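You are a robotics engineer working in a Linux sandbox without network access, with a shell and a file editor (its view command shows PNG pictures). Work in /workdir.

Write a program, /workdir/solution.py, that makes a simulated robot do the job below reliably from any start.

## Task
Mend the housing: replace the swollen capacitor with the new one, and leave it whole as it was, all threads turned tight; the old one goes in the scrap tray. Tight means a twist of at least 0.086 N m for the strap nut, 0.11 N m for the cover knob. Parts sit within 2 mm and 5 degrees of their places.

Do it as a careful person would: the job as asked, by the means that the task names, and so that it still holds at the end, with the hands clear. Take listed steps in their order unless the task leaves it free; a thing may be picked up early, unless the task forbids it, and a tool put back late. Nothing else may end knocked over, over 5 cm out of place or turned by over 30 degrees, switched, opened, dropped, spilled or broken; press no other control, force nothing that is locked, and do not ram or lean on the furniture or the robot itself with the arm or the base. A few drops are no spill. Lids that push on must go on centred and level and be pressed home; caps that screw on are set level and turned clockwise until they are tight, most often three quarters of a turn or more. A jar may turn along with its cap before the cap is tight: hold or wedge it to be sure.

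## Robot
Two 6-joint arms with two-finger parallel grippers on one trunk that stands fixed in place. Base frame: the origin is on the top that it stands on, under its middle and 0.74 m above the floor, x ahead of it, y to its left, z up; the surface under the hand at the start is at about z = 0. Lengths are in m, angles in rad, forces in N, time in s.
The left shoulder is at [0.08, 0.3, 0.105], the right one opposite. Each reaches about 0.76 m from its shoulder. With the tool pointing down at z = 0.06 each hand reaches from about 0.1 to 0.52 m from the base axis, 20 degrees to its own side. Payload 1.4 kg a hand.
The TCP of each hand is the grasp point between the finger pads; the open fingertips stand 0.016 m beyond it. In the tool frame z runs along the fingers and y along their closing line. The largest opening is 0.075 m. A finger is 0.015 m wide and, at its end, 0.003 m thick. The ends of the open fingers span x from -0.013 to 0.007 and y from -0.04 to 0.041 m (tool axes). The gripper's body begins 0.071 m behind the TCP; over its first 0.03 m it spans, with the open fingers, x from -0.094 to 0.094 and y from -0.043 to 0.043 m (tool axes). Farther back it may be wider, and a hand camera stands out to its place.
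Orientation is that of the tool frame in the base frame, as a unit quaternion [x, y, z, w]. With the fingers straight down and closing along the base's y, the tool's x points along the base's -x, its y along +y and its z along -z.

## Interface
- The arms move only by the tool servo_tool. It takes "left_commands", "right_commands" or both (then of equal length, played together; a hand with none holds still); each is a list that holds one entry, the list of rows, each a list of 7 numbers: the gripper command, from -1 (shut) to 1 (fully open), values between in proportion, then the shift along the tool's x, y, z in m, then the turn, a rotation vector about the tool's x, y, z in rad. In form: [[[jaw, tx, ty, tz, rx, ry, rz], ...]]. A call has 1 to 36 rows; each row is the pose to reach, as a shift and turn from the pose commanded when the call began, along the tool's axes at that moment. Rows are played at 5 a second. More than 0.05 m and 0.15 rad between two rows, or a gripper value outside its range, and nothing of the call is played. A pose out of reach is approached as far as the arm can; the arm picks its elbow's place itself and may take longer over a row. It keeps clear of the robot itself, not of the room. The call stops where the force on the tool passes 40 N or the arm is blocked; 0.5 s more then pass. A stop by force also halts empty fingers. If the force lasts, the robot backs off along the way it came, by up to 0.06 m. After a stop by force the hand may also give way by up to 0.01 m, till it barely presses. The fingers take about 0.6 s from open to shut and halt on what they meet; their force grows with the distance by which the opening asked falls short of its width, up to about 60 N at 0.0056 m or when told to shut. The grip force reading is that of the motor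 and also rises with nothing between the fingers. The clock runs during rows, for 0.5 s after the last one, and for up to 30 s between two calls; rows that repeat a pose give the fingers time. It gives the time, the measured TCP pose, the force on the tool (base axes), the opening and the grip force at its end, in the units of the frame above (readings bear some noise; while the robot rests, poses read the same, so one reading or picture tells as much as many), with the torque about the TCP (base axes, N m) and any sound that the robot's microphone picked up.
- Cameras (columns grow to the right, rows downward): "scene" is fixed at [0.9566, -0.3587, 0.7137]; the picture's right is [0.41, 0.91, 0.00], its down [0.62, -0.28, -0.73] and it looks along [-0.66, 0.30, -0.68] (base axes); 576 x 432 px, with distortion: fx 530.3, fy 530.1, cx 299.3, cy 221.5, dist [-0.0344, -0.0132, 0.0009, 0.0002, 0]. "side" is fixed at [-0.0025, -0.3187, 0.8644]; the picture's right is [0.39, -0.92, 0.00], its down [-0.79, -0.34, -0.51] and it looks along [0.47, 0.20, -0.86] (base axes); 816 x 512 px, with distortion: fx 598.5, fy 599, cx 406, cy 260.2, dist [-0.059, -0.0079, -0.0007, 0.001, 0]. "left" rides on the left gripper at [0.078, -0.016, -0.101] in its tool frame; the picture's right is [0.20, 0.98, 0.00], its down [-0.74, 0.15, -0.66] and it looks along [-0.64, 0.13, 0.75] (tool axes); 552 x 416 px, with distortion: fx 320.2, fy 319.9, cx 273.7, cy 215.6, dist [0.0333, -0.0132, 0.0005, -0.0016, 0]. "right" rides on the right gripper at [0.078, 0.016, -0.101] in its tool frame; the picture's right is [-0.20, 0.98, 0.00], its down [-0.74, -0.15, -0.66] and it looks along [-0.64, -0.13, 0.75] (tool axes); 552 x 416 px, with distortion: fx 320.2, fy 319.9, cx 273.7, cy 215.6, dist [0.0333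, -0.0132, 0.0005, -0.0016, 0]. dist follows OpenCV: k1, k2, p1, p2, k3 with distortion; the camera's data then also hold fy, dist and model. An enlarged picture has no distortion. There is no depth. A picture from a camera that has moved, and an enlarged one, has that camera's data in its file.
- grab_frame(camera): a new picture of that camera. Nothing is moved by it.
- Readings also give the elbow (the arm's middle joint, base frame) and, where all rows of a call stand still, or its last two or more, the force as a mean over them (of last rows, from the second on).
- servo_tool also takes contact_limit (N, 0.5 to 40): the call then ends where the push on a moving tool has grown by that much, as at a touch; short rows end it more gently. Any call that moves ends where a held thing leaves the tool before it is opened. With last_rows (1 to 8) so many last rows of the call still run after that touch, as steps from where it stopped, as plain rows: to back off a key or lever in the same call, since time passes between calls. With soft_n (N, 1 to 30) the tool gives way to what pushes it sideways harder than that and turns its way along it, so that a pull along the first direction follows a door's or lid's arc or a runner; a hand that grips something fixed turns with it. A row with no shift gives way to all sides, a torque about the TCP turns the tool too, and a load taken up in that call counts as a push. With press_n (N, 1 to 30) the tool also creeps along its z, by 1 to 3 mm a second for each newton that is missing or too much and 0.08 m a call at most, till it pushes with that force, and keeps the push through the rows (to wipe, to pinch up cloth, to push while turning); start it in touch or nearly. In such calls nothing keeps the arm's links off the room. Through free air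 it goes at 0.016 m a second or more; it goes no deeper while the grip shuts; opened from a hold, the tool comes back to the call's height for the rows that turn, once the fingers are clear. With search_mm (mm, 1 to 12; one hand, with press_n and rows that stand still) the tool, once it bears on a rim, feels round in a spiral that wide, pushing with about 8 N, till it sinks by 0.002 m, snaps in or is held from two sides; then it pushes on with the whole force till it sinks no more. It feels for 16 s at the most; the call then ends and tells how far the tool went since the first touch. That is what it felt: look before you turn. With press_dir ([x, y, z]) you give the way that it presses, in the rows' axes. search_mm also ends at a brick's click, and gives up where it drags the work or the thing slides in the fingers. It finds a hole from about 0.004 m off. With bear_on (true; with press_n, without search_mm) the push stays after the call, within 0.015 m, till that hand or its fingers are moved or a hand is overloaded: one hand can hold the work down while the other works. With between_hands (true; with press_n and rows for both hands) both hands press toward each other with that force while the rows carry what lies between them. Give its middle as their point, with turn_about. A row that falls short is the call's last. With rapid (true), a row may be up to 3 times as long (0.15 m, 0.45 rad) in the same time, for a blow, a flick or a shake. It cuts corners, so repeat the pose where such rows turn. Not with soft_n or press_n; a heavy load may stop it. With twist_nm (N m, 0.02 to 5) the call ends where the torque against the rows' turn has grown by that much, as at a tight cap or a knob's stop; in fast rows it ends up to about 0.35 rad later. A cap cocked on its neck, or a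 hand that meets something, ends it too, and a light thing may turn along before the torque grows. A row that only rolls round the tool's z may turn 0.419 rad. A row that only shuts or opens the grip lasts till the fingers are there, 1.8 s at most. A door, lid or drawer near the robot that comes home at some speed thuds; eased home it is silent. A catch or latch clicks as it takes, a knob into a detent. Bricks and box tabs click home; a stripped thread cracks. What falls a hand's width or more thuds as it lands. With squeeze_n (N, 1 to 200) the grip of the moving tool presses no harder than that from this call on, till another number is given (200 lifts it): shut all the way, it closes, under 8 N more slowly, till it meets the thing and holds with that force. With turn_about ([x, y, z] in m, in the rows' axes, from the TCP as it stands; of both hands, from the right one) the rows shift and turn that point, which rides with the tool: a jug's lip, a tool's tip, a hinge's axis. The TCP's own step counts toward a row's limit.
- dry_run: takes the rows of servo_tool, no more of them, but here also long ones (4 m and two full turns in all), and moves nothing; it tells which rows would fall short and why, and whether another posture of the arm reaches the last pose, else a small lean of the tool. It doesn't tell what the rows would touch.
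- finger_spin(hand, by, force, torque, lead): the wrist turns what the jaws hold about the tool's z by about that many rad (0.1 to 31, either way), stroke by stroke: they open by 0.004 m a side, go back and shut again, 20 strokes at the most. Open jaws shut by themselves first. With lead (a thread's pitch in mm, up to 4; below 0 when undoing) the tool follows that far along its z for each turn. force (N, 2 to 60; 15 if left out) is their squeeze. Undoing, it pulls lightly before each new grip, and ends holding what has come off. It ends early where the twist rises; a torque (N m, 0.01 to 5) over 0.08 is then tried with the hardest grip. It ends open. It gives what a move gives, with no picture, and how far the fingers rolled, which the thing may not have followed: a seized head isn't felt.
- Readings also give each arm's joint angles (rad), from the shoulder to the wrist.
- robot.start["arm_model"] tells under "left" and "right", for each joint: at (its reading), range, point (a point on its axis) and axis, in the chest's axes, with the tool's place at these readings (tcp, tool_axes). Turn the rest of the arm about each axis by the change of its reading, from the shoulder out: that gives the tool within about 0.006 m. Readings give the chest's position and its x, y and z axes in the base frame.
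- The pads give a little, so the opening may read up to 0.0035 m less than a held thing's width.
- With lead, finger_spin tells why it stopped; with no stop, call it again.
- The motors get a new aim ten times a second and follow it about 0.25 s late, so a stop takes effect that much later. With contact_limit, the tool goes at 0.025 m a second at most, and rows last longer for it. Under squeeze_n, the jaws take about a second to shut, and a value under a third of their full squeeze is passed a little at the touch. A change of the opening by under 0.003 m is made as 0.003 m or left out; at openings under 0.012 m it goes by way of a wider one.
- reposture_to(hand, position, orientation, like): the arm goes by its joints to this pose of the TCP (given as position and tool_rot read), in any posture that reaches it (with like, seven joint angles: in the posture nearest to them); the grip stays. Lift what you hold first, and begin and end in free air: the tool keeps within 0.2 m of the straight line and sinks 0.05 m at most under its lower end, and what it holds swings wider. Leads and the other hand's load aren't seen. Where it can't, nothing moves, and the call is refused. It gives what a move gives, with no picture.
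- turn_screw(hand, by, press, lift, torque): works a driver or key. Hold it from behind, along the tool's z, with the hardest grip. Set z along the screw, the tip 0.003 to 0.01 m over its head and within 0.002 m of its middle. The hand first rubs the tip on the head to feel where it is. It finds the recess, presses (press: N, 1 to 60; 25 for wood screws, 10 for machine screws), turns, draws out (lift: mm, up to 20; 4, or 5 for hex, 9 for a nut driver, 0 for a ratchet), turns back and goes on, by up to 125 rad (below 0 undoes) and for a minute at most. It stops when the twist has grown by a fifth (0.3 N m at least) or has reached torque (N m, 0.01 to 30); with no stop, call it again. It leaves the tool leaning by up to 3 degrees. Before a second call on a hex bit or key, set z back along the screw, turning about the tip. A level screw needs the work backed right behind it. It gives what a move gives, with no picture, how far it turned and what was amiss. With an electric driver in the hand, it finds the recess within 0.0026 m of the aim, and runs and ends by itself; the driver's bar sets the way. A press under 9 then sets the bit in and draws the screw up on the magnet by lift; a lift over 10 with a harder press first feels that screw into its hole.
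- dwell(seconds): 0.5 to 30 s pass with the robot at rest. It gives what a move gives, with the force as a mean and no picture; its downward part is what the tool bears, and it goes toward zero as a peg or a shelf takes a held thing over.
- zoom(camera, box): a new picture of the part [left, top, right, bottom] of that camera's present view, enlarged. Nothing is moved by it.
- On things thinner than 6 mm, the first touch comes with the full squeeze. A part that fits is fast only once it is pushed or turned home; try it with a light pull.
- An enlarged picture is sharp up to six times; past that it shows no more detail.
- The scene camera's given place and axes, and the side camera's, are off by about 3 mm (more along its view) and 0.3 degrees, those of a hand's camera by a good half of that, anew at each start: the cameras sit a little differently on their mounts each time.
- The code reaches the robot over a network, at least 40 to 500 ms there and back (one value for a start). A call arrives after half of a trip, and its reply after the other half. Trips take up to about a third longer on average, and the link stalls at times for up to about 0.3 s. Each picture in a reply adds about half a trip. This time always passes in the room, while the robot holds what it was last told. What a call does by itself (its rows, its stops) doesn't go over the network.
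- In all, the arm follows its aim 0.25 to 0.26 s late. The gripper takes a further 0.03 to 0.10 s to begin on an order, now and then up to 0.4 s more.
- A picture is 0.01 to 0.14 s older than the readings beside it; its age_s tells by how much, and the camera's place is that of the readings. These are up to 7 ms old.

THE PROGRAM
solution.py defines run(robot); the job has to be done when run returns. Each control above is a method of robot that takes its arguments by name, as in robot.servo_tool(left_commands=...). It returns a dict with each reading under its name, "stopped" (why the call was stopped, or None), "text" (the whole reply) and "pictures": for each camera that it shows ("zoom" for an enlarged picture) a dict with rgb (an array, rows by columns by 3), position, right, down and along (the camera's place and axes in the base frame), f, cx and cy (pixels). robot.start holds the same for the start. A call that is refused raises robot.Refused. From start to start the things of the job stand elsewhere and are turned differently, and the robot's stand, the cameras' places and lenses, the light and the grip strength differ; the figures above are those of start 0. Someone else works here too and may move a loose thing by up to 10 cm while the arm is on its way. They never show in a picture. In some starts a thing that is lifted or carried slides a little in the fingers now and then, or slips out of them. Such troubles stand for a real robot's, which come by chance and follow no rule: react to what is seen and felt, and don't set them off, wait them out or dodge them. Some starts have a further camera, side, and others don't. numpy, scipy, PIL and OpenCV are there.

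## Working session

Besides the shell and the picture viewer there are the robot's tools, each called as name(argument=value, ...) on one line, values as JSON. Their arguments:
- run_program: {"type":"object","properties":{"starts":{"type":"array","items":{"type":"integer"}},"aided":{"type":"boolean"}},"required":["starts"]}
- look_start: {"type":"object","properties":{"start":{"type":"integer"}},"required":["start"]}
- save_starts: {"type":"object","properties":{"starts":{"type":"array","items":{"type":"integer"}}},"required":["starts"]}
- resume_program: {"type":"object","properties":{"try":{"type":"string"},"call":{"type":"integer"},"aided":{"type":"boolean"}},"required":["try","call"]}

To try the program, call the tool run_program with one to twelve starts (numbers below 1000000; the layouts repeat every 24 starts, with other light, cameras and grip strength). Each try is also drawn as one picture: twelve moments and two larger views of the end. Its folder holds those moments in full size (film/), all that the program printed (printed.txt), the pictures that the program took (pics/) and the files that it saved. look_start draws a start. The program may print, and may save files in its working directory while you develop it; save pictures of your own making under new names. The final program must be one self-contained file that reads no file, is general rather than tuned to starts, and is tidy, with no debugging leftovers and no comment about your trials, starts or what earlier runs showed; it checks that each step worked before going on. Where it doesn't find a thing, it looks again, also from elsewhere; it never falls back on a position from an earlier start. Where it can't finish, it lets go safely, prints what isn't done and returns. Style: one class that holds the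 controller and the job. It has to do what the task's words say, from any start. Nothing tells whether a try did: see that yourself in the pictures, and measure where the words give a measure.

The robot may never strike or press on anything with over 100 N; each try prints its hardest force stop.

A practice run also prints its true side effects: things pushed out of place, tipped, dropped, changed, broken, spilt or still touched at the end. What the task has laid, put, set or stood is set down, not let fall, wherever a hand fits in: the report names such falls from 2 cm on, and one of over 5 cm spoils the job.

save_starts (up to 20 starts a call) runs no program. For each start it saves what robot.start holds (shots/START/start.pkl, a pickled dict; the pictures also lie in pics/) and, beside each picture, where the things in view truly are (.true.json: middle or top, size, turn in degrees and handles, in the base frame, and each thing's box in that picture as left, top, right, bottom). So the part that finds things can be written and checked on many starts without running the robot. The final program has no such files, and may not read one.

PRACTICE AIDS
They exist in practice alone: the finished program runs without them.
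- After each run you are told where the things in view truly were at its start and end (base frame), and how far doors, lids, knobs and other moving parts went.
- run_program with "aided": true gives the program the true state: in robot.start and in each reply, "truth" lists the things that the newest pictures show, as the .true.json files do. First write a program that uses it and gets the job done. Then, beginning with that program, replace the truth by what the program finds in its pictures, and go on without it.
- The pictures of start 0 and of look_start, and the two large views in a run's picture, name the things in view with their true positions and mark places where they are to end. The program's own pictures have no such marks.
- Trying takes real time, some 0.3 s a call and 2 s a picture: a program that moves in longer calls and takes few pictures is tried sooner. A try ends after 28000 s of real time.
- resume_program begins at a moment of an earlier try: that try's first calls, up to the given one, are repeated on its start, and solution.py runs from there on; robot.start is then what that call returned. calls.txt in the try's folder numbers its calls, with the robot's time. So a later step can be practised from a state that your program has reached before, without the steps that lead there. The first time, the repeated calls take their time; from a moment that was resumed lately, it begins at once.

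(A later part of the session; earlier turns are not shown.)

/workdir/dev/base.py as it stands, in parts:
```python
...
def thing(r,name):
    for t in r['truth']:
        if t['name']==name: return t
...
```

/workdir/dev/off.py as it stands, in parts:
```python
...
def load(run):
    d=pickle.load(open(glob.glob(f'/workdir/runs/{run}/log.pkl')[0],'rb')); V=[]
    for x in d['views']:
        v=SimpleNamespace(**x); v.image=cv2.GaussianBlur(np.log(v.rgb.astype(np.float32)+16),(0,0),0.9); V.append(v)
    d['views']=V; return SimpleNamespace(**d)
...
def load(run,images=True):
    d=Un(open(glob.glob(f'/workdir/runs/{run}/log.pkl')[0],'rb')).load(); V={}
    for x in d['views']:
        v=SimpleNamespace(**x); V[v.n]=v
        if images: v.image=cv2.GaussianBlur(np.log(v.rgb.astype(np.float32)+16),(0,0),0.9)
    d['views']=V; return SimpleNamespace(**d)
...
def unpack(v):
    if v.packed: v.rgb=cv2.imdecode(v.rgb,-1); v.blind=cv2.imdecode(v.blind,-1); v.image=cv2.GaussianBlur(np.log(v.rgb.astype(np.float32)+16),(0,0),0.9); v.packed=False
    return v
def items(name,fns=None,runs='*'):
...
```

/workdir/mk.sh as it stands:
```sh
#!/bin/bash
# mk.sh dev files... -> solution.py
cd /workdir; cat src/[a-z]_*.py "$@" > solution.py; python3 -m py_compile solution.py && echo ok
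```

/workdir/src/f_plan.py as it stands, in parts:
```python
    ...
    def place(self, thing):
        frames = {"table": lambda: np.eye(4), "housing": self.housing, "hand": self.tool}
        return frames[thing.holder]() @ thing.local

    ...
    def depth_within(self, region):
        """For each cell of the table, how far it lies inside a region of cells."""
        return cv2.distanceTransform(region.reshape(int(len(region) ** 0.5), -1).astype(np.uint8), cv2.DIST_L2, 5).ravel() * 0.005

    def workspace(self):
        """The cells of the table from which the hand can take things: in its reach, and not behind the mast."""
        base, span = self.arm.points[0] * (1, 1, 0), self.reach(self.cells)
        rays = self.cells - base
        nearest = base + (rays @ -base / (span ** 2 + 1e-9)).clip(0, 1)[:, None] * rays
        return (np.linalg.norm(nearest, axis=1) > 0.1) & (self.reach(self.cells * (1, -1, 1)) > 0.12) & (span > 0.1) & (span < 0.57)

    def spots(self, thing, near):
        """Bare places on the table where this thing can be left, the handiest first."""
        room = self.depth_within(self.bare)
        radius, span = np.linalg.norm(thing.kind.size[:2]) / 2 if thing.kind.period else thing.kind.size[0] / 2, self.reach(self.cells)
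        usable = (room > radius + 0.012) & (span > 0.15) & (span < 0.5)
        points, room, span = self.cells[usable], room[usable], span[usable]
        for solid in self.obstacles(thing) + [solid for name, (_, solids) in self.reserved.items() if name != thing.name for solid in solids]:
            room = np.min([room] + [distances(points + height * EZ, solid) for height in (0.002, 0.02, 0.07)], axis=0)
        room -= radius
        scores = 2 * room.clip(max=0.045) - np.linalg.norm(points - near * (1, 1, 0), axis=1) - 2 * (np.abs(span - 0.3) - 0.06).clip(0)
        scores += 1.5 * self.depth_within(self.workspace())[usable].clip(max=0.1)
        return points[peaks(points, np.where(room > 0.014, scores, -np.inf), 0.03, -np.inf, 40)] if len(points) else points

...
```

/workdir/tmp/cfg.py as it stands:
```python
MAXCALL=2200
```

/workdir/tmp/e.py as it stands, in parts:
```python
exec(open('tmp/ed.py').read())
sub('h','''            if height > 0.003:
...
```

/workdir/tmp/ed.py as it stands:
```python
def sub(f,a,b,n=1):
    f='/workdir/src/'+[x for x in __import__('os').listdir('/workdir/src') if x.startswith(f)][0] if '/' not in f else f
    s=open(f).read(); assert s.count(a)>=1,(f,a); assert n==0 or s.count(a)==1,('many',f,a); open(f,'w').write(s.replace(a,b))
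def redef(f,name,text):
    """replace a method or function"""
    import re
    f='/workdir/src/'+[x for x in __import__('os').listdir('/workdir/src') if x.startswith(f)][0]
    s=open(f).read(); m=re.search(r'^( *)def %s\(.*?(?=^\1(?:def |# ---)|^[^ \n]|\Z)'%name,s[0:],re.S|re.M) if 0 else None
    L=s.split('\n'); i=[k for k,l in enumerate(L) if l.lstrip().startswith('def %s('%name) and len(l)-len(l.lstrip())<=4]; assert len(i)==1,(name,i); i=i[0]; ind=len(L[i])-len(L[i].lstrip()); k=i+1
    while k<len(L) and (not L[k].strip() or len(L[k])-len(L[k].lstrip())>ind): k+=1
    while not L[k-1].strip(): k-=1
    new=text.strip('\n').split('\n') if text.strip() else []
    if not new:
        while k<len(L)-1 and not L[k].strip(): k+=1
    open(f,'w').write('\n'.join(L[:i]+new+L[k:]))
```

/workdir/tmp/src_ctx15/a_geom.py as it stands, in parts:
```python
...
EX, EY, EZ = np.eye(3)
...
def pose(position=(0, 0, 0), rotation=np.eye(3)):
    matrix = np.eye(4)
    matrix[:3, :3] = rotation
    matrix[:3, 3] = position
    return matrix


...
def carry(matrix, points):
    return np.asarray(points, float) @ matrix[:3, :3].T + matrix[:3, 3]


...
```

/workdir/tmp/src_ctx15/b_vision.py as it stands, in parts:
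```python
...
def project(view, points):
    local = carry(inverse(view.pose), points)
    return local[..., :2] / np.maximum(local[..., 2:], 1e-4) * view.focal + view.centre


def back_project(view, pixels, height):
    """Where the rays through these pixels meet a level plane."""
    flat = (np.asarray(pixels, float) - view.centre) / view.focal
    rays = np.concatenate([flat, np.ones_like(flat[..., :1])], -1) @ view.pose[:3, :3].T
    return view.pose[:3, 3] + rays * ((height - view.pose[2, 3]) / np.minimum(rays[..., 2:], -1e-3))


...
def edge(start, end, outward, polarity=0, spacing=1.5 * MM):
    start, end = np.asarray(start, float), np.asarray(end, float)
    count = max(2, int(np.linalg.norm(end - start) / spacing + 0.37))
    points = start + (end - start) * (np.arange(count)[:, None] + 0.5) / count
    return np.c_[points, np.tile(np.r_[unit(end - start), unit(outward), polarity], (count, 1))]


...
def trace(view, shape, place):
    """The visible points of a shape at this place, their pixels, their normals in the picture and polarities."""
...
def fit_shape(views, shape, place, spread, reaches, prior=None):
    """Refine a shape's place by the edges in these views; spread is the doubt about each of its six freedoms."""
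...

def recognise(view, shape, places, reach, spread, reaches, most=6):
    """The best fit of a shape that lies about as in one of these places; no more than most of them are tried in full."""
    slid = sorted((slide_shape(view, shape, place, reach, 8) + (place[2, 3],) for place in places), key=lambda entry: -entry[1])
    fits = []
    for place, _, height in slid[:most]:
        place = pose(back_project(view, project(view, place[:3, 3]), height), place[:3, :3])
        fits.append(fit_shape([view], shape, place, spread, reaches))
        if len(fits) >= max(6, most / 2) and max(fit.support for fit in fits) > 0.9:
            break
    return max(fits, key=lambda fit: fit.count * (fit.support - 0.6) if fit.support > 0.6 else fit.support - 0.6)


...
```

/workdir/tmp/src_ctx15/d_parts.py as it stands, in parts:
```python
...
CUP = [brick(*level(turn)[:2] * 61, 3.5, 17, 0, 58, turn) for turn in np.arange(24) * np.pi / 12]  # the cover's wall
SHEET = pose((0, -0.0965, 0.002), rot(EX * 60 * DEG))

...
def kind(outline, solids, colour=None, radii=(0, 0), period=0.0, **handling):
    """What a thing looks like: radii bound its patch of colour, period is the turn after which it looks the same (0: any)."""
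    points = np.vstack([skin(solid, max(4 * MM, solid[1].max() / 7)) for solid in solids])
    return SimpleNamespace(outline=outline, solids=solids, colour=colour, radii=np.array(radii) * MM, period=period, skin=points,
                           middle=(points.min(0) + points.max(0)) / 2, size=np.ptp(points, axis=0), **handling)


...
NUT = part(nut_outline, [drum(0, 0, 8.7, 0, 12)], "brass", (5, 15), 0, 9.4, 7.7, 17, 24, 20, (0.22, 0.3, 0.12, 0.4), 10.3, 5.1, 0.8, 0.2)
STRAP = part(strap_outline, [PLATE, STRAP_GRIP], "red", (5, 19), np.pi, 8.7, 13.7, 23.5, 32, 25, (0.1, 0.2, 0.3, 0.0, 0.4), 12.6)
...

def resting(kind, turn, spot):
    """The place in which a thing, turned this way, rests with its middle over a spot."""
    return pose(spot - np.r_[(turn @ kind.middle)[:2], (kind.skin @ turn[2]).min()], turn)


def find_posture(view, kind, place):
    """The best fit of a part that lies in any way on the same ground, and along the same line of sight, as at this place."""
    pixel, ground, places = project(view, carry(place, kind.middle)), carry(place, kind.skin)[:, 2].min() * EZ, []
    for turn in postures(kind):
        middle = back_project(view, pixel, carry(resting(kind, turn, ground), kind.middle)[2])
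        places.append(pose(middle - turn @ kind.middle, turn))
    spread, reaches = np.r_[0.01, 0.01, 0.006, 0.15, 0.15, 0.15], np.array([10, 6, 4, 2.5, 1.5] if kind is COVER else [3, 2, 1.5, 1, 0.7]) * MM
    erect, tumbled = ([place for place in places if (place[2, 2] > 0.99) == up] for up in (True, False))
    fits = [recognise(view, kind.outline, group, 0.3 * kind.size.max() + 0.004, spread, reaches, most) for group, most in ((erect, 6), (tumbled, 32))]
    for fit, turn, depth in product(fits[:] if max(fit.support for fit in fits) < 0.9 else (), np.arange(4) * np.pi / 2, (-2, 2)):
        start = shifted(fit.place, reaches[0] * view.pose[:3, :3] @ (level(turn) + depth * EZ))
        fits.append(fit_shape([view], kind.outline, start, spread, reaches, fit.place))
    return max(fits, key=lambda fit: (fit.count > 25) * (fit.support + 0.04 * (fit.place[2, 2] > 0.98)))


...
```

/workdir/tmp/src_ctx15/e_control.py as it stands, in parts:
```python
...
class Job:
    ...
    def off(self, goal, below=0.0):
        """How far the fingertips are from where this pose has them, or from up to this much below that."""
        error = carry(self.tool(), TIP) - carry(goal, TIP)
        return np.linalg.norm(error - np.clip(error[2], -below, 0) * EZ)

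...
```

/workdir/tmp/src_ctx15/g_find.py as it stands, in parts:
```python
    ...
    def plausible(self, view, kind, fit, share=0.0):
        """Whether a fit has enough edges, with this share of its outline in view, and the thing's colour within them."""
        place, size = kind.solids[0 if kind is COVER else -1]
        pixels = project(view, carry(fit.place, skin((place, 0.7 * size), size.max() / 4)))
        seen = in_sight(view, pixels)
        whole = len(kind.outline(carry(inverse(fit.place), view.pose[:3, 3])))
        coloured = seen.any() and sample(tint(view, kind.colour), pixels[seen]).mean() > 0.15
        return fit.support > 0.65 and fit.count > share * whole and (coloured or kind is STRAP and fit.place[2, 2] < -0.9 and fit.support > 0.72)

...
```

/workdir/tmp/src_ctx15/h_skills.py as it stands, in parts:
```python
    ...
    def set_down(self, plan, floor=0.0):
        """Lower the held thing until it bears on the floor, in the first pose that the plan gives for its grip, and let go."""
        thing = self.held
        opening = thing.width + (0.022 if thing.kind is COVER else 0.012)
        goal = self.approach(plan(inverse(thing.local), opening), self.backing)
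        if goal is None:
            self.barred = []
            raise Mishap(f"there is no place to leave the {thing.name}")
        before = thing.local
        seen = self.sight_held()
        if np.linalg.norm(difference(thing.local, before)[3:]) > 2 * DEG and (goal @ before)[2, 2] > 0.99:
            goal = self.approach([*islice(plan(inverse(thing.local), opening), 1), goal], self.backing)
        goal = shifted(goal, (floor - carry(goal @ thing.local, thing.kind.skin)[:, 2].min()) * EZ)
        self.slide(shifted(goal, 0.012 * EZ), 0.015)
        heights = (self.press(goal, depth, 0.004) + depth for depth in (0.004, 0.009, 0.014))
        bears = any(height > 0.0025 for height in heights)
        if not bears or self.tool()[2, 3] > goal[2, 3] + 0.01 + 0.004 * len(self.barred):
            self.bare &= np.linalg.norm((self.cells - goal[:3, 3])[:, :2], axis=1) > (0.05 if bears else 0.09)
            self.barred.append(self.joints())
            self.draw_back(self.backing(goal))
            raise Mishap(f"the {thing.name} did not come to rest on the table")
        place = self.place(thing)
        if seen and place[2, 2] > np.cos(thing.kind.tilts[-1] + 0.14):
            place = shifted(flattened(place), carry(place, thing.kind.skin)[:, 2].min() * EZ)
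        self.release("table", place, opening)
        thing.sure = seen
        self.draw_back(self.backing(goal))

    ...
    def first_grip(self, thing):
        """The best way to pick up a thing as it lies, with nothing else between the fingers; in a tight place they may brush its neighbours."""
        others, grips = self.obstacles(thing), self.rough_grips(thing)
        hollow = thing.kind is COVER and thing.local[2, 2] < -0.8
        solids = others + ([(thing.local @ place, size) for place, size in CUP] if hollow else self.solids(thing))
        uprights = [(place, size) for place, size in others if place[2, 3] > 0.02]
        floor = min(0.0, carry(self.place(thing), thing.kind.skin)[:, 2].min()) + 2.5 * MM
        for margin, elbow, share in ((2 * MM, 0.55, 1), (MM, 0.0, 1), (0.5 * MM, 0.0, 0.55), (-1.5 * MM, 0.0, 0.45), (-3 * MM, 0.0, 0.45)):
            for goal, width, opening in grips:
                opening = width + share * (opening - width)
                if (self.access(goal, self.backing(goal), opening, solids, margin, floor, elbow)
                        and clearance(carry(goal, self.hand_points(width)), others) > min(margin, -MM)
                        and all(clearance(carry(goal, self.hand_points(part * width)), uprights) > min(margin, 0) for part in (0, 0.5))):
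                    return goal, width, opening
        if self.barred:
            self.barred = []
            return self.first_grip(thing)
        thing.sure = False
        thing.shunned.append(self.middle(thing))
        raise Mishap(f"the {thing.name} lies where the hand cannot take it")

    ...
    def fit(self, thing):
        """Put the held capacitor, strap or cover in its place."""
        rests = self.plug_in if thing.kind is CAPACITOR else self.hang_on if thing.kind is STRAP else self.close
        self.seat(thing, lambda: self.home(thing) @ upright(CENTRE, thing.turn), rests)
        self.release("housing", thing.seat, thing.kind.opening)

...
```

View /workdir/tmp/a.png

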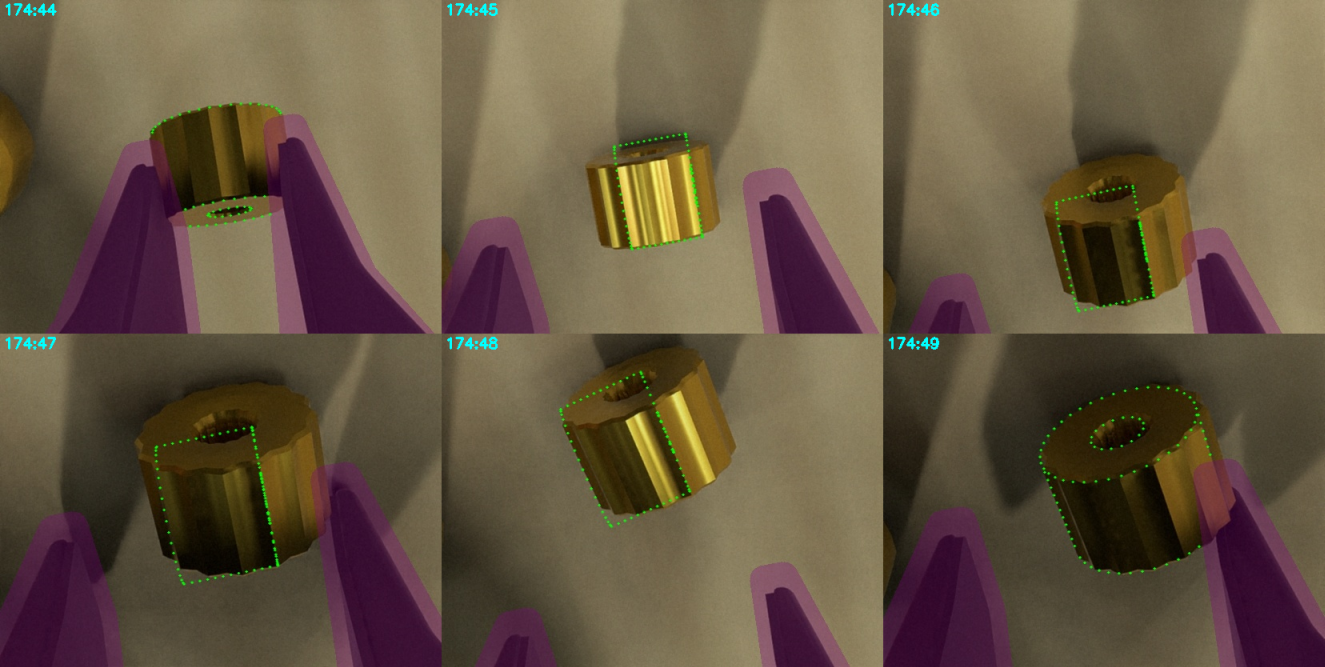

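```bash
cd /workdir && cat > tmp/ze.py <<'E'
import re,glob,numpy as np
R=[]
for f in glob.glob('runs/0[56]*_start*/trace.txt'):
    for l in open(f):
        m=re.search(r' (sight|make_out|locate) .*?(new capacitor|nut \d|knob|strap|cover|old capacitor) .*sup ([\d.]+) n(\d+) v(\d+) err\[([^\]]*)\]',l)
        if m and 'False' not in l and 'None' not in l:
            e=np.array(m.group(6).split(),float); R.append((e[2],f.split('/')[1],m.group(2),m.group(3),m.group(5),e))
R.sort(key=lambda r:r[0]); print(len(R),np.percentile([r[0] for r in R],[0.1,1,5,50,95,99,99.9]))
for r in R[:45]: print(*r[1:])
E
python3 tmp/ze.py; cat tmp/mo2.py
```

```text
1425 [-44.  -16.8  -4.    0.    3.    7.   12. ]
058_start159 nut 1 0.69 95 [ 44. -70. -46.]
058_start159 nut 1 0.51 74 [ 43. -71. -44.]
058_start159 nut 1 0.56 77 [ 44. -70. -44.]
058_start159 nut 1 0.75 68 [ 43. -70. -43.]
058_start159 nut 1 0.62 80 [ 43. -70. -43.]
058_start159 nut 1 0.58 83 [ 43. -70. -43.]
058_start159 nut 1 0.57 86 [ 43. -70. -43.]
058_start159 nut 1 0.54 89 [ 43. -70. -43.]
058_start159 nut 1 0.59 65 [ 43. -70. -42.]
058_start159 nut 1 0.63 71 [ 43. -70. -42.]
058_start159 nut 1 0.63 92 [ 43. -70. -42.]
064_start174 nut 1 0.72 46 [ 10.  -8. -25.]
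064_start174 nut 1 0.89 45 [ -3.  -3. -24.]
064_start174 nut 1 0.79 47 [  9.  -7. -22.]
064_start174 nut 1 0.76 48 [  2.  -8. -18.]
058_start157 new capacitor 0.76 40 [  9.   4. -13.]
058_start157 new capacitor 0.76 41 [  9.   6. -13.]
058_start140 new capacitor 0.45 58 [ 10.  -8. -12.]
056_start11 new capacitor 0.82 13 [19. -6. -9.]
058_start157 new capacitor 1.00 8 [ 2.  5. -9.]
058_start157 new capacitor 1.00 9 [ 3.  5. -9.]
058_start161 new capacitor 0.52 49 [ 5. -1. -8.]
055_start47 new capacitor 0.74 10 [12. -5. -8.]
064_start174 nut 1 0.89 61 [-4. -1. -7.]
055_start47 new capacitor 0.92 11 [10. -6. -7.]
061_start171 new capacitor 1.00 9 [-4.  4. -6.]
061_start171 new capacitor 0.84 138 [-5. -6. -6.]
054_start6 new capacitor 0.88 19 [ -1. -10.  -6.]
054_start6 new capacitor 0.99 20 [ 2. -8. -6.]
055_start6 new capacitor 0.91 8 [ 1. -9. -6.]
056_start11 new capacitor 0.83 14 [19. -6. -6.]
058_start157 new capacitor 0.75 12 [ 3.  6. -6.]
058_start157 new capacitor 0.64 44 [ 3.  4. -6.]
058_start157 new capacitor 0.89 47 [ 3. -0. -6.]
061_start171 new capacitor 1.00 8 [-5.  3. -5.]
054_start6 new capacitor 0.95 7 [ 0. -9. -5.]
054_start6 new capacitor 1.00 11 [-0. -8. -5.]
054_start6 new capacitor 0.96 21 [ 2. -8. -5.]
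054_start6 new capacitor 0.83 22 [ 3. -8. -5.]
064_start174 nut 1 0.80 73 [-5. -2. -5.]
064_start174 new capacitor 0.99 92 [-5. -3. -5.]
058_start161 new capacitor 0.69 80 [-10.  13.  -5.]
061_start157 new capacitor 0.90 8 [ 3.  5. -5.]
055_start71 new capacitor 0.94 18 [ 0. -2. -5.]
064_start173 new capacitor 0.97 7 [-8. -2. -5.]
exec(open('/workdir/dev/off.py').read())
import os
for a in sys.argv[2:]: exec(open(a).read())
from multiprocessing import Pool
O=[o for o in pickle.load(open('/workdir/tmp/mo.pkl','rb')) if o['miss']<0.025 and o['kind'] in sys.argv[1].split(',')]
seen={}; 
for o in O: seen.setdefault((o['run'][4:],o['name'],tuple(o['truth']['centre']),tuple(np.round(o['view']['pose'][:3,3],2))),o)
O=list(seen.values())
def one(k):
    o=O[k]; v=unpack(SimpleNamespace(**o['view'])); kind=KINDS[o['kind']]; rng=np.random.default_rng(k)
    g=o['truth']['foot_top_z'][0]; g=0.011 if 0.008<g<0.025 else 0.0 if g<0.008 else g
    m=back_project(v,v.size/2,g+kind.middle[2])+np.r_[rng.uniform(-.005,.005,2),0]
    t=time.process_time(); f=find_posture(v,kind,pose(m-kind.middle)); t=time.process_time()-t
    return k,f.place,f.support,f.count,t
if __name__=="__main__":
    ONLY=[int(x) for x in os.environ.get("ONLY","").split()] or range(len(O))
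    R=Pool(2).map(one,ONLY); ims=[]; bad=0
    for k,P,sup,n,t in R:
        o=O[k]; tilt=np.arccos(np.clip(P[2,2],-1,1))/DEG; tt=o['truth']['tilt']; wrong=min(abs(tilt-tt),abs(180-tilt-tt) if o['kind'] in('NUT','KNOB') else 999)>14
        bad+=wrong
        if wrong or sup<0.8 or "ONLY" in os.environ:
            print(k,o['run'],o['kind'],'v',o['view']['n'],'sup %.2f n%d tilt %.0f/%.0f'%(sup,n,tilt,tt),'WRONG' if wrong else '')
            if len(ims)<20: v=unpack(SimpleNamespace(**o['view'])); ims.append(label(cv2.resize(draw(v,KINDS[o['kind']].outline,P,1),(400,300),interpolation=cv2.INTER_AREA),'%d %.2f %.0f/%.0f'%(k,sup,tilt,tt)))
    print(len(R),'wrong',bad,'cpu %.1f'%np.mean([r[4] for r in R]))
    if ims: mont(ims,4)
```

```bash
cd /workdir && cat > tmp/e1.py <<'E'
exec(open('tmp/ed.py').read())
sub('b','''def recognise(view, shape, places, reach, spread, reaches, most=6):
    """The best fit of a shape that lies about as in one of these places; no more than most of them are tried in full."""''','''def recognise(view, shape, places, reach, spread, reaches, most=6, depth=np.inf):
    """The best fit of a shape that lies about as in one of these places, or lower by up to depth; no more than most are tried in full."""''')
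sub('b','''        fits.append(fit_shape([view], shape, place, spread, reaches))
        if len(fits) >=''','''        fits.append(fit_shape([view], shape, place, spread, reaches))
        fits[-1].support *= fits[-1].place[2, 3] > height - depth
        if len(fits) >=''')
sub('d','''    fits = [recognise(view, kind.outline, group, 0.3 * kind.size.max() + 0.004, spread, reaches, most) for group, most in ((erect, 6), (tumbled, 32))]
''','''    fits = [recognise(view, kind.outline, group, 0.3 * kind.size.max() + 0.004, spread, reaches, most, ground[2] + SUNKEN)
            for group, most in ((erect, 6), (tumbled, 32))]
''')
sub('d','''    return max(fits, key=lambda fit: (fit.count > 25) * (fit.support + 0.04 * (fit.place[2, 2] > 0.98)))
''','''    return max(fits, key=lambda fit: (fit.count > 25 and bottom(kind, fit.place) > -SUNKEN) * (fit.support + 0.04 * (fit.place[2, 2] > 0.98)))
''')
sub('d','''carry(place, kind.skin)[:, 2].min() * EZ, []''','''bottom(kind, place) * EZ, []''')
sub('d','''def resting(kind, turn, spot):''','''def bottom(kind, place):
    return carry(place, kind.skin)[:, 2].min()


def resting(kind, turn, spot):''')
sub('d','''SHEET = pose(''','''SUNKEN = 0.012  # how deep in the table a thing may seem to lie, through the errors of the readings
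SHEET = pose(''')
sub('g','''        return fit.support > 0.65 and fit.count > share * whole and (coloured or kind is STRAP and fit.place[2, 2] < -0.9 and fit.support > 0.72)''','''        coloured = coloured or kind is STRAP and fit.place[2, 2] < -0.9 and fit.support > 0.72
        return coloured and fit.support > 0.65 and fit.count > share * whole and bottom(kind, fit.place) > -SUNKEN''')
sub('h','''(floor - carry(goal @ thing.local, thing.kind.skin)[:, 2].min())''','''(floor - bottom(thing.kind, goal @ thing.local))''')
sub('h','''carry(place, thing.kind.skin)[:, 2].min() * EZ)''','''bottom(thing.kind, place) * EZ)''')
sub('h','''carry(self.place(thing), thing.kind.skin)[:, 2].min()) + 2.5''','''bottom(thing.kind, self.place(thing))) + 2.5''')
sub('f','''        room = self.depth_within(self.bare)
''','''        room = inland = self.depth_within(self.bare)
''')
sub('f','''        scores += 1.5 * self.depth_within(self.workspace())[usable].clip(max=0.1)
''','''        scores += 1.5 * self.depth_within(self.workspace())[usable].clip(max=0.1) + 2 * inland[usable].clip(max=0.14)
''')
sub('f','''"""Bare places on the table where this thing can be left, the handiest first."""''','''"""Bare places on the table where this thing can be left, first those that are handy and far from the edge."""''')
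E
python3 tmp/e1.py; ./mk.sh; grep -n "skin)\[:, 2\].min" src/*.py; cat > tmp/t2.py <<'E'
exec(open('/workdir/dev/off.py').read())
d=load('064_start174',False)
for n in (45,46,47,48,49):
    v=unpack(d.views[n]); t=[t for k,t in v.truth.items() if 'nut' in k and t['centre'][2]<.03][0]
    m=back_project(v,project(v,np.array(t['centre'])-[5e-3,0,0]),.006); f=find_posture(v,NUT,pose(m-NUT.middle)); print(n,f.support,f.count,(carry(f.place,NUT.middle)-t['centre'])*1e3,f.place[:3,2])
E
python3 tmp/t2.py; python3 tmp/mo2.py NUT,KNOB,CAPACITOR,STRAP,COVER | tail -22
```

```text
ok
src/d_parts.py:168:    return carry(place, kind.skin)[:, 2].min()
45 0.8707287405884604 97 [-4.49 -1.32 -7.29] [ 0.99 -0.13  0.1 ]
46 0.8681318681318682 91 [-6.39  0.06  0.67] [-0.99  0.15 -0.01]
47 0.8314606741573034 89 [-5.82  0.28  0.03] [ 0.98 -0.2   0.  ]
48 0.8938239549881729 97 [-6.92  0.37  0.51] [-1.   -0.03  0.  ]
49 0.9164825002104656 86 [-6.27  0.11 -0.93] [ 0.99  0.14 -0.03]
71 046_start131 NUT v 70 sup 0.36 n92 tilt 90/0 WRONG
76 047_start0 KNOB v 37 sup 0.59 n73 tilt 10/0 
77 047_start0 KNOB v 39 sup 0.64 n74 tilt 5/0 
78 047_start0 KNOB v 46 sup 0.62 n74 tilt 78/0 WRONG
80 047_start11 STRAP v 56 sup 0.79 n143 tilt 13/0 
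87 047_start4 NUT v 62 sup 0.75 n97 tilt 91/90 
92 047_start8 STRAP v 48 sup 0.81 n143 tilt 110/0 WRONG
98 048_start0 CAPACITOR v 75 sup 0.70 n120 tilt 86/90 
113 049_start102 CAPACITOR v 13 sup 0.79 n102 tilt 97/180 WRONG
116 049_start102 CAPACITOR v 22 sup 0.77 n102 tilt 88/180 WRONG
117 049_start102 CAPACITOR v 25 sup 0.82 n102 tilt 63/180 WRONG
121 049_start102 CAPACITOR v 38 sup 0.76 n109 tilt 88/180 WRONG
129 049_start54 CAPACITOR v 13 sup 0.88 n150 tilt 87/104 WRONG
188 056_start20 CAPACITOR v 12 sup 0.61 n124 tilt 81/180 WRONG
223 057_start147 COVER v 38 sup 0.43 n289 tilt 48/44 
256 wrong 9 cpu 1.4
```

```bash
cd /workdir && echo "MAXCALL=1800; DROP=dict(nut=.15,knob=.2,strap=.2,new=.1,old=.25,cover=.45,lift=.7,seat=.3,most=3)" > tmp/cfg.py; ./mk.sh dev/mix.py tmp/cfg.py
```

```text
ok
```

run_program(starts=[175,184,185,186,187,188,189,191,192,194,203,204], aided=true)

```text
start 175: the program ran to its end; ended at 1670 s after 932 calls; force stops 0; side effects: none; picture: runs/065_start175/film.png
truly, at the start (base frame, m): brown switch housing middle [0.4, -0.245, 0.049], turned 16.0 degrees; housing cover middle [0.4, -0.245, 0.052], turned 16.0 degrees; new capacitor middle [0.653, 0.001, 0.015], turned 68.0 degrees; cover knob middle [0.4, -0.245, 0.097], turned 16.0 degrees; scrap top [0.19, -0.117, 0.004], turned -13.0 degrees; switch housing leaflet middle [0.341, 0.111, 0.133], turned 4.0 degrees; scrap tray middle [0.19, -0.117, 0.015], turned -13.0 degrees; spares board middle [0.67, -0.089, 0.01], turned -16.0 degrees
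truly, at the end (base frame, m): brown switch housing middle [0.4, -0.246, 0.049], turned 16.0 degrees; capacitor strap middle [0.409, -0.275, 0.062], turned 16.0 degrees; housing cover middle [0.4, -0.245, 0.052], turned 31.0 degrees; strap nut middle [0.379, -0.284, 0.064], turned 152.0 degrees; strap nut middle [0.439, -0.267, 0.064], turned -5.0 degrees; cover knob middle [0.4, -0.246, 0.097], turned -149.0 degrees; swollen capacitor middle [0.187, -0.12, 0.023], turned -34.0 degrees; scrap top [0.19, -0.117, 0.004], turned -13.0 degrees; switch housing leaflet middle [0.341, 0.111, 0.133], turned 4.0 degrees; scrap tray middle [0.19, -0.117, 0.015], turned -13.0 degrees
Trying again: the knob slipped out of the fingers.
Trying again: the strap slipped out of the fingers.
Trying again: a place is out of the arm's reach.
Trying again: the strap is not where it was.
Trying again: the fingers missed the strap.
Trying again: the strap lies otherwise than it seemed.
Trying again: the strap is not where it was.
Trying again: the strap slipped out of the fingers.
Trying again: the knob does not go onto its seat.
The capacitor is replaced and the housing is closed and tight.

start 184: the program ran to its end; ended at 1447 s after 759 calls; force stops 0; side effects: none; picture: runs/065_start184/film.png
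truly, at the start (base frame, m): brown switch housing middle [0.376, -0.137, 0.049], turned -17.0 degrees; housing cover middle [0.376, -0.137, 0.052], turned -17.0 degrees; new capacitor middle [0.67, -0.077, 0.021], turned 40.0 degrees; cover knob middle [0.376, -0.137, 0.097], turned -17.0 degrees; scrap top [0.13, -0.075, 0.004], turned -9.0 degrees; switch housing leaflet middle [0.406, 0.135, 0.133], turned 8.0 degrees; scrap tray middle [0.13, -0.075, 0.015], turned -9.0 degrees; spares board middle [0.692, -0.102, 0.01], turned 36.0 degrees
truly, at the end (base frame, m): brown switch housing middle [0.376, -0.137, 0.049], turned -17.0 degrees; capacitor strap middle [0.354, -0.279, 0.007], turned -86.0 degrees; housing cover middle [0.255, -0.22, 0.036], turned 6.0 degrees; new capacitor middle [0.223, -0.111, 0.019], turned -161.0 degrees; strap nut middle [0.319, -0.055, 0.006], turned 66.0 degrees; strap nut middle [0.392, -0.228, 0.006], turned 109.0 degrees; cover knob middle [0.281, -0.06, 0.009], turned -42.0 degrees; swollen capacitor middle [0.143, -0.108, 0.023], turned -1.0 degrees; scrap top [0.13, -0.077, 0.004], turned -9.0 degrees; switch housing leaflet middle [0.406, 0.135, 0.133], turned 8.0 degrees; scrap tray middle [0.13, -0.077, 0.015], turned -9.0 degrees
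Trying again: the old capacitor slipped out of the fingers.
Trying again: the old capacitor lies where the hand cannot take it.
Trying again: the old capacitor lies otherwise than it seemed.
Trying again: the fingers missed the old capacitor.
Trying again: the old capacitor is not where it was.
Trying again: the old capacitor is not where it was.
Trying again: the old capacitor lies otherwise than it seemed.
Trying again: the old capacitor lies otherwise than it seemed.
Trying again: the old capacitor lies otherwise than it seemed.
Trying again: the old capacitor lies where the hand cannot take it.
Trying again: the fingers missed the old capacitor.
Trying again: the old capacitor is not where it was.
Stopped: the old capacitor is not where it was. Not done: put the old capacitor in the tray; fit the new capacitor; fit the strap; fit the nut 2; fit the nut 1; fit the cover; fit the knob; clear the hands.

start 185: the program ran to its end; ended at 1653 s after 789 calls; force stops 0; side effects: sw worn was dropped, not set down; picture: runs/065_start185/film.png
truly, at the start (base frame, m): brown switch housing middle [0.378, -0.184, 0.049], turned 69.0 degrees; housing cover middle [0.378, -0.184, 0.052], turned 69.0 degrees; new capacitor middle [0.696, -0.151, 0.013], turned -2.0 degrees; cover knob middle [0.378, -0.184, 0.097], turned 69.0 degrees; scrap top [0.145, -0.111, 0.004], turned 4.0 degrees; switch housing leaflet middle [0.461, 0.14, 0.133], turned -11.0 degrees; scrap tray middle [0.145, -0.111, 0.015], turned 4.0 degrees; spares board middle [0.705, -0.075, 0.01], turned 0.0 degrees
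truly, at the end (base frame, m): brown switch housing middle [0.378, -0.185, 0.049], turned 68.0 degrees; capacitor strap middle [0.423, -0.298, 0.007], turned 91.0 degrees; housing cover middle [0.302, -0.043, 0.036], turned 97.0 degrees; new capacitor middle [0.27, -0.18, 0.019], turned 0.0 degrees; strap nut middle [0.295, -0.229, 0.006], turned -4.0 degrees; strap nut middle [0.318, -0.253, 0.006], turned -41.0 degrees; cover knob middle [0.256, -0.139, 0.009], turned 148.0 degrees; swollen capacitor middle [0.1, -0.102, 0.014], turned 105.0 degrees; scrap top [0.142, -0.112, 0.004], turned 4.0 degrees; switch housing leaflet middle [0.461, 0.14, 0.133], turned -11.0 degrees; scrap tray middle [0.142, -0.112, 0.015], turned 4.0 degrees
Trying again: the nut 2 slipped out of the fingers.
Trying again: the fingers missed the nut 2.
Trying again: the old capacitor slipped out of the fingers.
Trying again: the old capacitor is not where it was.
Trying again: the old capacitor is not where it was.
Trying again: the old capacitor lies otherwise than it seemed.
Trying again: the fingers missed the old capacitor.
Trying again: the old capacitor is not where it was.
Trying again: the fingers missed the old capacitor.
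Trying again: the fingers missed the old capacitor.
Trying again: the old capacitor lies otherwise than it seemed.
Trying again: the old capacitor lies where the hand cannot take it.
Trying again: the old capacitor lies otherwise than it seemed.
Trying again: the old capacitor lies where the hand cannot take it.
Stopped: the old capacitor lies where the hand cannot take it. Not done: put the old capacitor in the tray; fit the new capacitor; fit the strap; fit the nut 2; fit the nut 1; fit the cover; fit the knob; clear the hands.

start 186: the program ran to its end; ended at 1145 s after 652 calls; force stops 0; side effects: none; picture: runs/065_start186/film.png
truly, at the start (base frame, m): brown switch housing middle [0.365, -0.094, 0.049], turned -37.0 degrees; housing cover middle [0.365, -0.094, 0.052], turned -37.0 degrees; new capacitor middle [0.678, -0.113, 0.021], turned -176.0 degrees; cover knob middle [0.365, -0.094, 0.097], turned -37.0 degrees; switch housing leaflet middle [0.45, 0.132, 0.133], turned -4.0 degrees; spares board middle [0.616, -0.086, 0.01], turned 19.0 degrees; scrap tray middle [0.154, -0.111, 0.015], turned -13.0 degrees
truly, at the end (base frame, m): brown switch housing middle [0.365, -0.094, 0.049], turned -37.0 degrees; housing cover middle [0.365, -0.094, 0.052], turned -35.0 degrees; new capacitor middle [0.347, -0.119, 0.037], turned 143.0 degrees; cover knob middle [0.365, -0.094, 0.097], turned -145.0 degrees; swollen capacitor middle [0.15, -0.116, 0.023], turned -25.0 degrees; scrap top [0.154, -0.111, 0.004], turned -13.0 degrees; switch housing leaflet middle [0.45, 0.132, 0.133], turned -4.0 degrees; scrap tray middle [0.154, -0.111, 0.015], turned -13.0 degrees; spares board middle [0.616, -0.086, 0.01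], turned 19.0 degrees
The capacitor is replaced and the housing is closed and tight.

start 187: the program ran to its end; ended at 1358 s after 726 calls; force stops 0; side effects: none; picture: runs/065_start187/film.png
truly, at the start (base frame, m): brown switch housing middle [0.405, -0.245, 0.049], turned 20.0 degrees; housing cover middle [0.405, -0.245, 0.052], turned 20.0 degrees; new capacitor middle [0.712, -0.16, 0.014], turned -166.0 degrees; cover knob middle [0.405, -0.245, 0.097], turned 20.0 degrees; scrap top [0.209, -0.091, 0.004], turned -27.0 degrees; switch housing leaflet middle [0.467, 0.148, 0.133], turned 13.0 degrees; scrap tray middle [0.209, -0.091, 0.015], turned -27.0 degrees; spares board middle [0.657, -0.094, 0.01], turned 16.0 degrees
truly, at the end (base frame, m): brown switch housing middle [0.405, -0.245, 0.049], turned 20.0 degrees; housing cover middle [0.406, -0.245, 0.052], turned 21.0 degrees; new capacitor middle [0.416, -0.274, 0.037], turned -160.0 degrees; cover knob middle [0.405, -0.245, 0.097], turned 157.0 degrees; swollen capacitor middle [0.208, -0.091, 0.023], turned -34.0 degrees; scrap top [0.209, -0.091, 0.004], turned -27.0 degrees; switch housing leaflet middle [0.467, 0.148, 0.133], turned 13.0 degrees; scrap tray middle [0.209, -0.091, 0.015], turned -27.0 degrees; spares board middle [0.657, -0.094, 0.01], turned 16.0 degrees
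Trying again: the strap is not where it was.
Trying again: the nut 1 slipped out of the fingers.
Trying again: the knob slipped out of the fingers.
The capacitor is replaced and the housing is closed and tight.

start 188: the program ran to its end; ended at 480 s after 221 calls; force stops 0; side effects: sw cover on the floor; picture: runs/065_start188/film.png
truly, at the start (base frame, m): brown switch housing middle [0.217, 0.06, 0.049], turned 150.0 degrees; housing cover middle [0.217, 0.06, 0.052], turned 150.0 degrees; new capacitor middle [-0.133, 0.098, 0.021], turned -120.0 degrees; cover knob middle [0.217, 0.06, 0.097], turned 150.0 degrees; scrap top [0.237, -0.227, 0.004], turned 152.0 degrees; scrap tray middle [0.237, -0.227, 0.015], turned 152.0 degrees
truly, at the end (base frame, m): brown switch housing middle [0.217, 0.06, 0.049], turned 150.0 degrees; capacitor strap middle [0.233, 0.087, 0.062], turned 150.0 degrees; new capacitor middle [0.227, -0.042, 0.019], turned 103.0 degrees; strap nut middle [0.259, 0.072, 0.064], turned 150.0 degrees; strap nut middle [0.206, 0.103, 0.064], turned 150.0 degrees; cover knob middle [0.288, -0.04, 0.009], turned -154.0 degrees; swollen capacitor middle [0.233, 0.087, 0.037], turned 150.0 degrees; scrap top [0.237, -0.227, 0.004], turned 152.0 degrees; spares board middle [-0.106, 0.134, 0.01], turned 120.0 degrees; scrap tray middle [0.237, -0.227, 0.015], turned 152.0 degrees; switch housing leaflet middle [-0.179, -0.063, 0.133], turned 135.0 degrees
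Trying again: the cover slipped out of the fingers.
Trying again: a move was cut short: stopped in row 1 (left hand): the held thing left the tool; the commanded pose is now the measured one.
Trying again: the cover slipped out of the fingers.
Stopped: the cover cannot be found. Not done: take the cover off; take the nut 1 off; take the nut 2 off; take the strap off; put the old capacitor in the tray; fit the new capacitor; fit the strap; fit the nut 2; fit the nut 1; fit the cover; fit the knob; clear the hands.

start 189: the program ran to its end; ended at 1279 s after 704 calls; force stops 0; side effects: none; picture: runs/065_start189/film.png
truly, at the start (base frame, m): brown switch housing middle [0.404, -0.184, 0.049], turned 3.0 degrees; housing cover middle [0.404, -0.184, 0.052], turned 3.0 degrees; new capacitor middle [0.709, -0.144, 0.01], turned -88.0 degrees; cover knob middle [0.404, -0.184, 0.097], turned 3.0 degrees; scrap top [0.194, -0.117, 0.004], turned -16.0 degrees; switch housing leaflet middle [0.442, 0.129, 0.133], turned 9.0 degrees; scrap tray middle [0.194, -0.117, 0.015], turned -16.0 degrees; spares board middle [0.611, -0.107, 0.01], turned 11.0 degrees
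truly, at the end (base frame, m): brown switch housing middle [0.404, -0.184, 0.049], turned 3.0 degrees; housing cover middle [0.405, -0.185, 0.052], turned 12.0 degrees; new capacitor middle [0.406, -0.215, 0.037], turned 3.0 degrees; cover knob middle [0.404, -0.184, 0.097], turned 93.0 degrees; swollen capacitor middle [0.191, -0.12, 0.023], turned -36.0 degrees; scrap top [0.194, -0.117, 0.004], turned -16.0 degrees; switch housing leaflet middle [0.442, 0.129, 0.133], turned 9.0 degrees; scrap tray middle [0.194, -0.117, 0.015], turned -16.0 degrees; spares board middle [0.611, -0.107, 0.01], turned 11.0 degrees
Trying again: the knob slipped out of the fingers.
Trying again: the cover slipped out of the fingers.
Trying again: the new capacitor is not where it was.
Trying again: the nut 2 slipped out of the fingers.
Trying again: the nut 2 has dropped back onto its seat.
The capacitor is replaced and the housing is closed and tight.

start 191: the program ran to its end; ended at 1323 s after 753 calls; force stops 0; side effects: sw worn was dropped, not set down; picture: runs/065_start191/film.png
truly, at the start (base frame, m): brown switch housing middle [0.347, -0.234, 0.049], turned -7.0 degrees; housing cover middle [0.347, -0.234, 0.052], turned -7.0 degrees; new capacitor middle [0.709, -0.121, 0.023], turned 47.0 degrees; cover knob middle [0.347, -0.234, 0.097], turned -7.0 degrees; scrap top [0.18, -0.122, 0.004], turned -5.0 degrees; switch housing leaflet middle [0.334, 0.139, 0.133], turned 8.0 degrees; scrap tray middle [0.18, -0.122, 0.015], turned -5.0 degrees; spares board middle [0.676, -0.11, 0.01], turned 26.0 degrees
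truly, at the end (base frame, m): brown switch housing middle [0.347, -0.235, 0.049], turned -6.0 degrees; capacitor strap middle [0.468, -0.267, 0.007], turned -85.0 degrees; housing cover middle [0.341, -0.076, 0.036], turned 38.0 degrees; new capacitor middle [0.413, -0.151, 0.019], turned 52.0 degrees; strap nut middle [0.268, -0.165, 0.006], turned 129.0 degrees; strap nut middle [0.254, -0.232, 0.006], turned 14.0 degrees; cover knob middle [0.459, -0.196, 0.009], turned 2.0 degrees; swollen capacitor middle [0.178, -0.149, 0.023], turned 52.0 degrees; scrap top [0.173, -0.122, 0.004], turned -8.0 degrees; switch housing leaflet middle [0.334, 0.139, 0.133], turned 8.0 degrees; scrap tray middle [0.173, -0.122, 0.015], turned -8.0 degrees
Trying again: the cover slipped out of the fingers.
Trying again: the fingers missed the cover.
Trying again: the old capacitor slipped out of the fingers.
Trying again: the old capacitor is not where it was.
Trying again: the old capacitor lies otherwise than it seemed.
Trying again: the old capacitor lies where the hand cannot take it.
Trying again: the old capacitor is not where it was.
Trying again: the old capacitor lies otherwise than it seemed.
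Trying again: the old capacitor lies where the hand cannot take it.
Trying again: the fingers missed the old capacitor.
Trying again: the old capacitor lies where the hand cannot take it.
Trying again: the old capacitor lies where the hand cannot take it.
Trying again: the old capacitor lies otherwise than it seemed.
Trying again: the old capacitor is not where it was.
Stopped: the old capacitor is not where it was. Not done: put the old capacitor in the tray; fit the new capacitor; fit the strap; fit the nut 2; fit the nut 1; fit the cover; fit the knob; clear the hands.

start 192: the program ran to its end; ended at 1258 s after 701 calls; force stops 0; side effects: none; picture: runs/065_start192/film.png
truly, at the start (base frame, m): brown switch housing middle [0.392, -0.092, 0.049], turned -34.0 degrees; housing cover middle [0.392, -0.092, 0.052], turned -34.0 degrees; new capacitor middle [0.641, -0.089, 0.021], turned -41.0 degrees; cover knob middle [0.392, -0.092, 0.097], turned -34.0 degrees; scrap top [0.198, -0.075, 0.004], turned 10.0 degrees; switch housing leaflet middle [0.487, 0.143, 0.133], turned -5.0 degrees; scrap tray middle [0.198, -0.075, 0.015], turned 10.0 degrees; spares board middle [0.686, -0.095, 0.01], turned 22.0 degrees
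truly, at the end (base frame, m): brown switch housing middle [0.391, -0.093, 0.049], turned -35.0 degrees; housing cover middle [0.391, -0.092, 0.052], turned -59.0 degrees; new capacitor middle [0.373, -0.118, 0.037], turned -35.0 degrees; cover knob middle [0.391, -0.093, 0.097], turned -90.0 degrees; swollen capacitor middle [0.194, -0.079, 0.023], turned -30.0 degrees; scrap top [0.198, -0.074, 0.004], turned 11.0 degrees; switch housing leaflet middle [0.487, 0.143, 0.133], turned -5.0 degrees; scrap tray middle [0.198, -0.074, 0.015], turned 11.0 degrees
Trying again: the knob slipped out of the fingers.
Trying again: the knob has dropped back onto its seat.
Trying again: the cover slipped out of the fingers.
Trying again: the cover has dropped back onto its seat.
Trying again: the cover slipped out of the fingers.
Trying again: the strap slipped out of the fingers.
The capacitor is replaced and the housing is closed and tight.

start 194: the program ran to its end; ended at 2107 s after 1380 calls; force stops 1, the hardest at 40 N; side effects: none; picture: runs/065_start194/film.png
truly, at the start (base frame, m): brown switch housing middle [0.352, -0.219, 0.049], turned 27.0 degrees; housing cover middle [0.352, -0.219, 0.052], turned 27.0 degrees; new capacitor middle [0.666, -0.16, 0.017], turned -8.0 degrees; cover knob middle [0.352, -0.219, 0.097], turned 27.0 degrees; scrap top [0.151, -0.096, 0.004], turned -16.0 degrees; switch housing leaflet middle [0.492, 0.151, 0.133], turned 2.0 degrees; scrap tray middle [0.151, -0.096, 0.015], turned -16.0 degrees; spares board middle [0.71, -0.092, 0.01], turned -7.0 degrees
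truly, at the end (base frame, m): 
Trying again: the new capacitor slipped out of the fingers.
Trying again: the new capacitor slipped out of the fingers.
Trying again: the new capacitor does not go onto its seat.
Trying again: the new capacitor does not go onto its seat.
Trying again: the new capacitor does not go onto its seat.
Trying again: the new capacitor does not go onto its seat.
Trying again: the new capacitor does not go onto its seat.
Trying again: the new capacitor does not go onto its seat.
Trying again: the new capacitor does not go onto its seat.
Trying again: the new capacitor does not go onto its seat.
Trying again: the new capacitor does not go onto its seat.
Trying again: the new capacitor does not go onto its seat.
Stopped: the new capacitor does not go onto its seat. Not done: fit the new capacitor; fit the strap; fit the nut 2; fit the nut 1; fit the cover; fit the knob; clear the hands.

start 203: the program ran to its end; ended at 1355 s after 790 calls; force stops 0; side effects: none; picture: runs/065_start203/film.png
truly, at the start (base frame, m): brown switch housing middle [0.22, -0.014, 0.049], turned -82.0 degrees; housing cover middle [0.22, -0.014, 0.052], turned -82.0 degrees; new capacitor middle [0.278, -0.196, 0.021], turned 25.0 degrees; cover knob middle [0.22, -0.014, 0.097], turned -82.0 degrees; scrap top [0.248, 0.389, 0.004], turned -89.0 degrees; scrap tray middle [0.248, 0.389, 0.015], turned -89.0 degrees; spares board middle [0.232, -0.196, 0.01], turned -93.0 degrees; switch housing leaflet middle [0.445, 0.042, 0.133], turned -85.0 degrees; teal t-shirt middle [0.26, -0.621, 0.002], its own corners (two of the hem, then the upper outer ends) [[0.078, -0.881, 0.002], [0.442, -0.881, 0.003], [0.534, -0.494, 0.003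], [-0.014, -0.494, 0.003]], the middle of its top edge [0.26, -0.397, 0.002], 100% lying open
truly, at the end (base frame, m): brown switch housing middle [0.219, -0.014, 0.049], turned -82.0 degrees; housing cover middle [0.219, -0.015, 0.052], turned -83.0 degrees; new capacitor middle [0.188, -0.019, 0.037], turned 98.0 degrees; cover knob middle [0.219, -0.014, 0.097], turned -50.0 degrees; swollen capacitor middle [0.245, 0.387, 0.023], turned -66.0 degrees; scrap top [0.248, 0.389, 0.004], turned -89.0 degrees; switch housing leaflet middle [0.445, 0.042, 0.133], turned -85.0 degrees; spares board middle [0.232, -0.196, 0.01], turned -93.0 degrees; scrap tray middle [0.248, 0.389, 0.015], turned -89.0 degrees; teal t-shirt middle [0.26, -0.621, 0.002], its own corners (two of the hem, then the upper outer ends) [[0.078, -0.881, 0.002], [0.442, -0.881, 0.003], [0.534, -0.494, 0.003], [-0.014, -0.494, 0.003]], the middle of its top edge [0.26, -0.397, 0.002], 100% lying open
Trying again: the new capacitor slipped out of the fingers.
Trying again: the new capacitor slipped out of the fingers.
Trying again: the knob slipped out of the fingers.
The capacitor is replaced and the housing is closed and tight.

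start 204: the program ran to its end; ended at 1270 s after 705 calls; force stops 0; side effects: none; picture: runs/065_start204/film.png
truly, at the start (base frame, m): brown switch housing middle [0.197, 0.032, 0.049], turned -123.0 degrees; housing cover middle [0.197, 0.032, 0.052], turned -123.0 degrees; new capacitor middle [0.267, -0.219, 0.021], turned 130.0 degrees; cover knob middle [0.197, 0.032, 0.097], turned -123.0 degrees; scrap top [0.241, 0.364, 0.004], turned -79.0 degrees; scrap tray middle [0.241, 0.364, 0.015], turned -79.0 degrees; switch housing leaflet middle [0.438, 0.112, 0.133], turned -92.0 degrees; spares board middle [0.227, -0.203, 0.01], turned -105.0 degrees; teal t-shirt middle [0.26, -0.621, 0.002], its own corners (two of the hem, then the upper outer ends) [[0.078, -0.881, 0.002], [0.442, -0.881, 0.003], [0.534, -0.494, 0.003], [-0.014, -0.494, 0.003]], the middle of its top edge [0.26, -0.397, 0.002], 100% lying open
truly, at the end (base frame, m): brown switch housing middle [0.196, 0.033, 0.049], turned -123.0 degrees; capacitor strap middle [0.17, 0.051, 0.062], turned -123.0 degrees; housing cover middle [0.196, 0.033, 0.052], turned -129.0 degrees; new capacitor middle [0.17, 0.049, 0.037], turned 57.0 degrees; strap nut middle [0.187, 0.076, 0.064], turned -143.0 degrees; strap nut middle [0.154, 0.024, 0.064], turned -56.0 degrees; cover knob middle [0.196, 0.033, 0.097], turned 9.0 degrees; swollen capacitor middle [0.237, 0.364, 0.023], turned -41.0 degrees; scrap top [0.241, 0.364, 0.004], turned -79.0 degrees; switch housing leaflet middle [0.438, 0.112, 0.133], turned -92.0 degrees; spares board middle [0.227, -0.203, 0.01], turned -105.0 degrees; scrap tray middle [0.241, 0.364, 0.015], turned -79.0 degrees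; teal t-shirt middle [0.26, -0.621, 0.002], its own corners (two of the hem, then the upper outer ends) [[0.078, -0.881, 0.002], [0.442, -0.881, 0.003], [0.534, -0.494, 0.003], [-0.014, -0.494, 0.003]], the middle of its top edge [0.26, -0.397, 0.002], 100% lying open
Trying again: the nut 2 slipped out of the fingers.
Trying again: the nut 2 slipped out of the fingers.
Trying again: the nut 2 slipped out of the fingers.
The capacitor is replaced and the housing is closed and tight.
```

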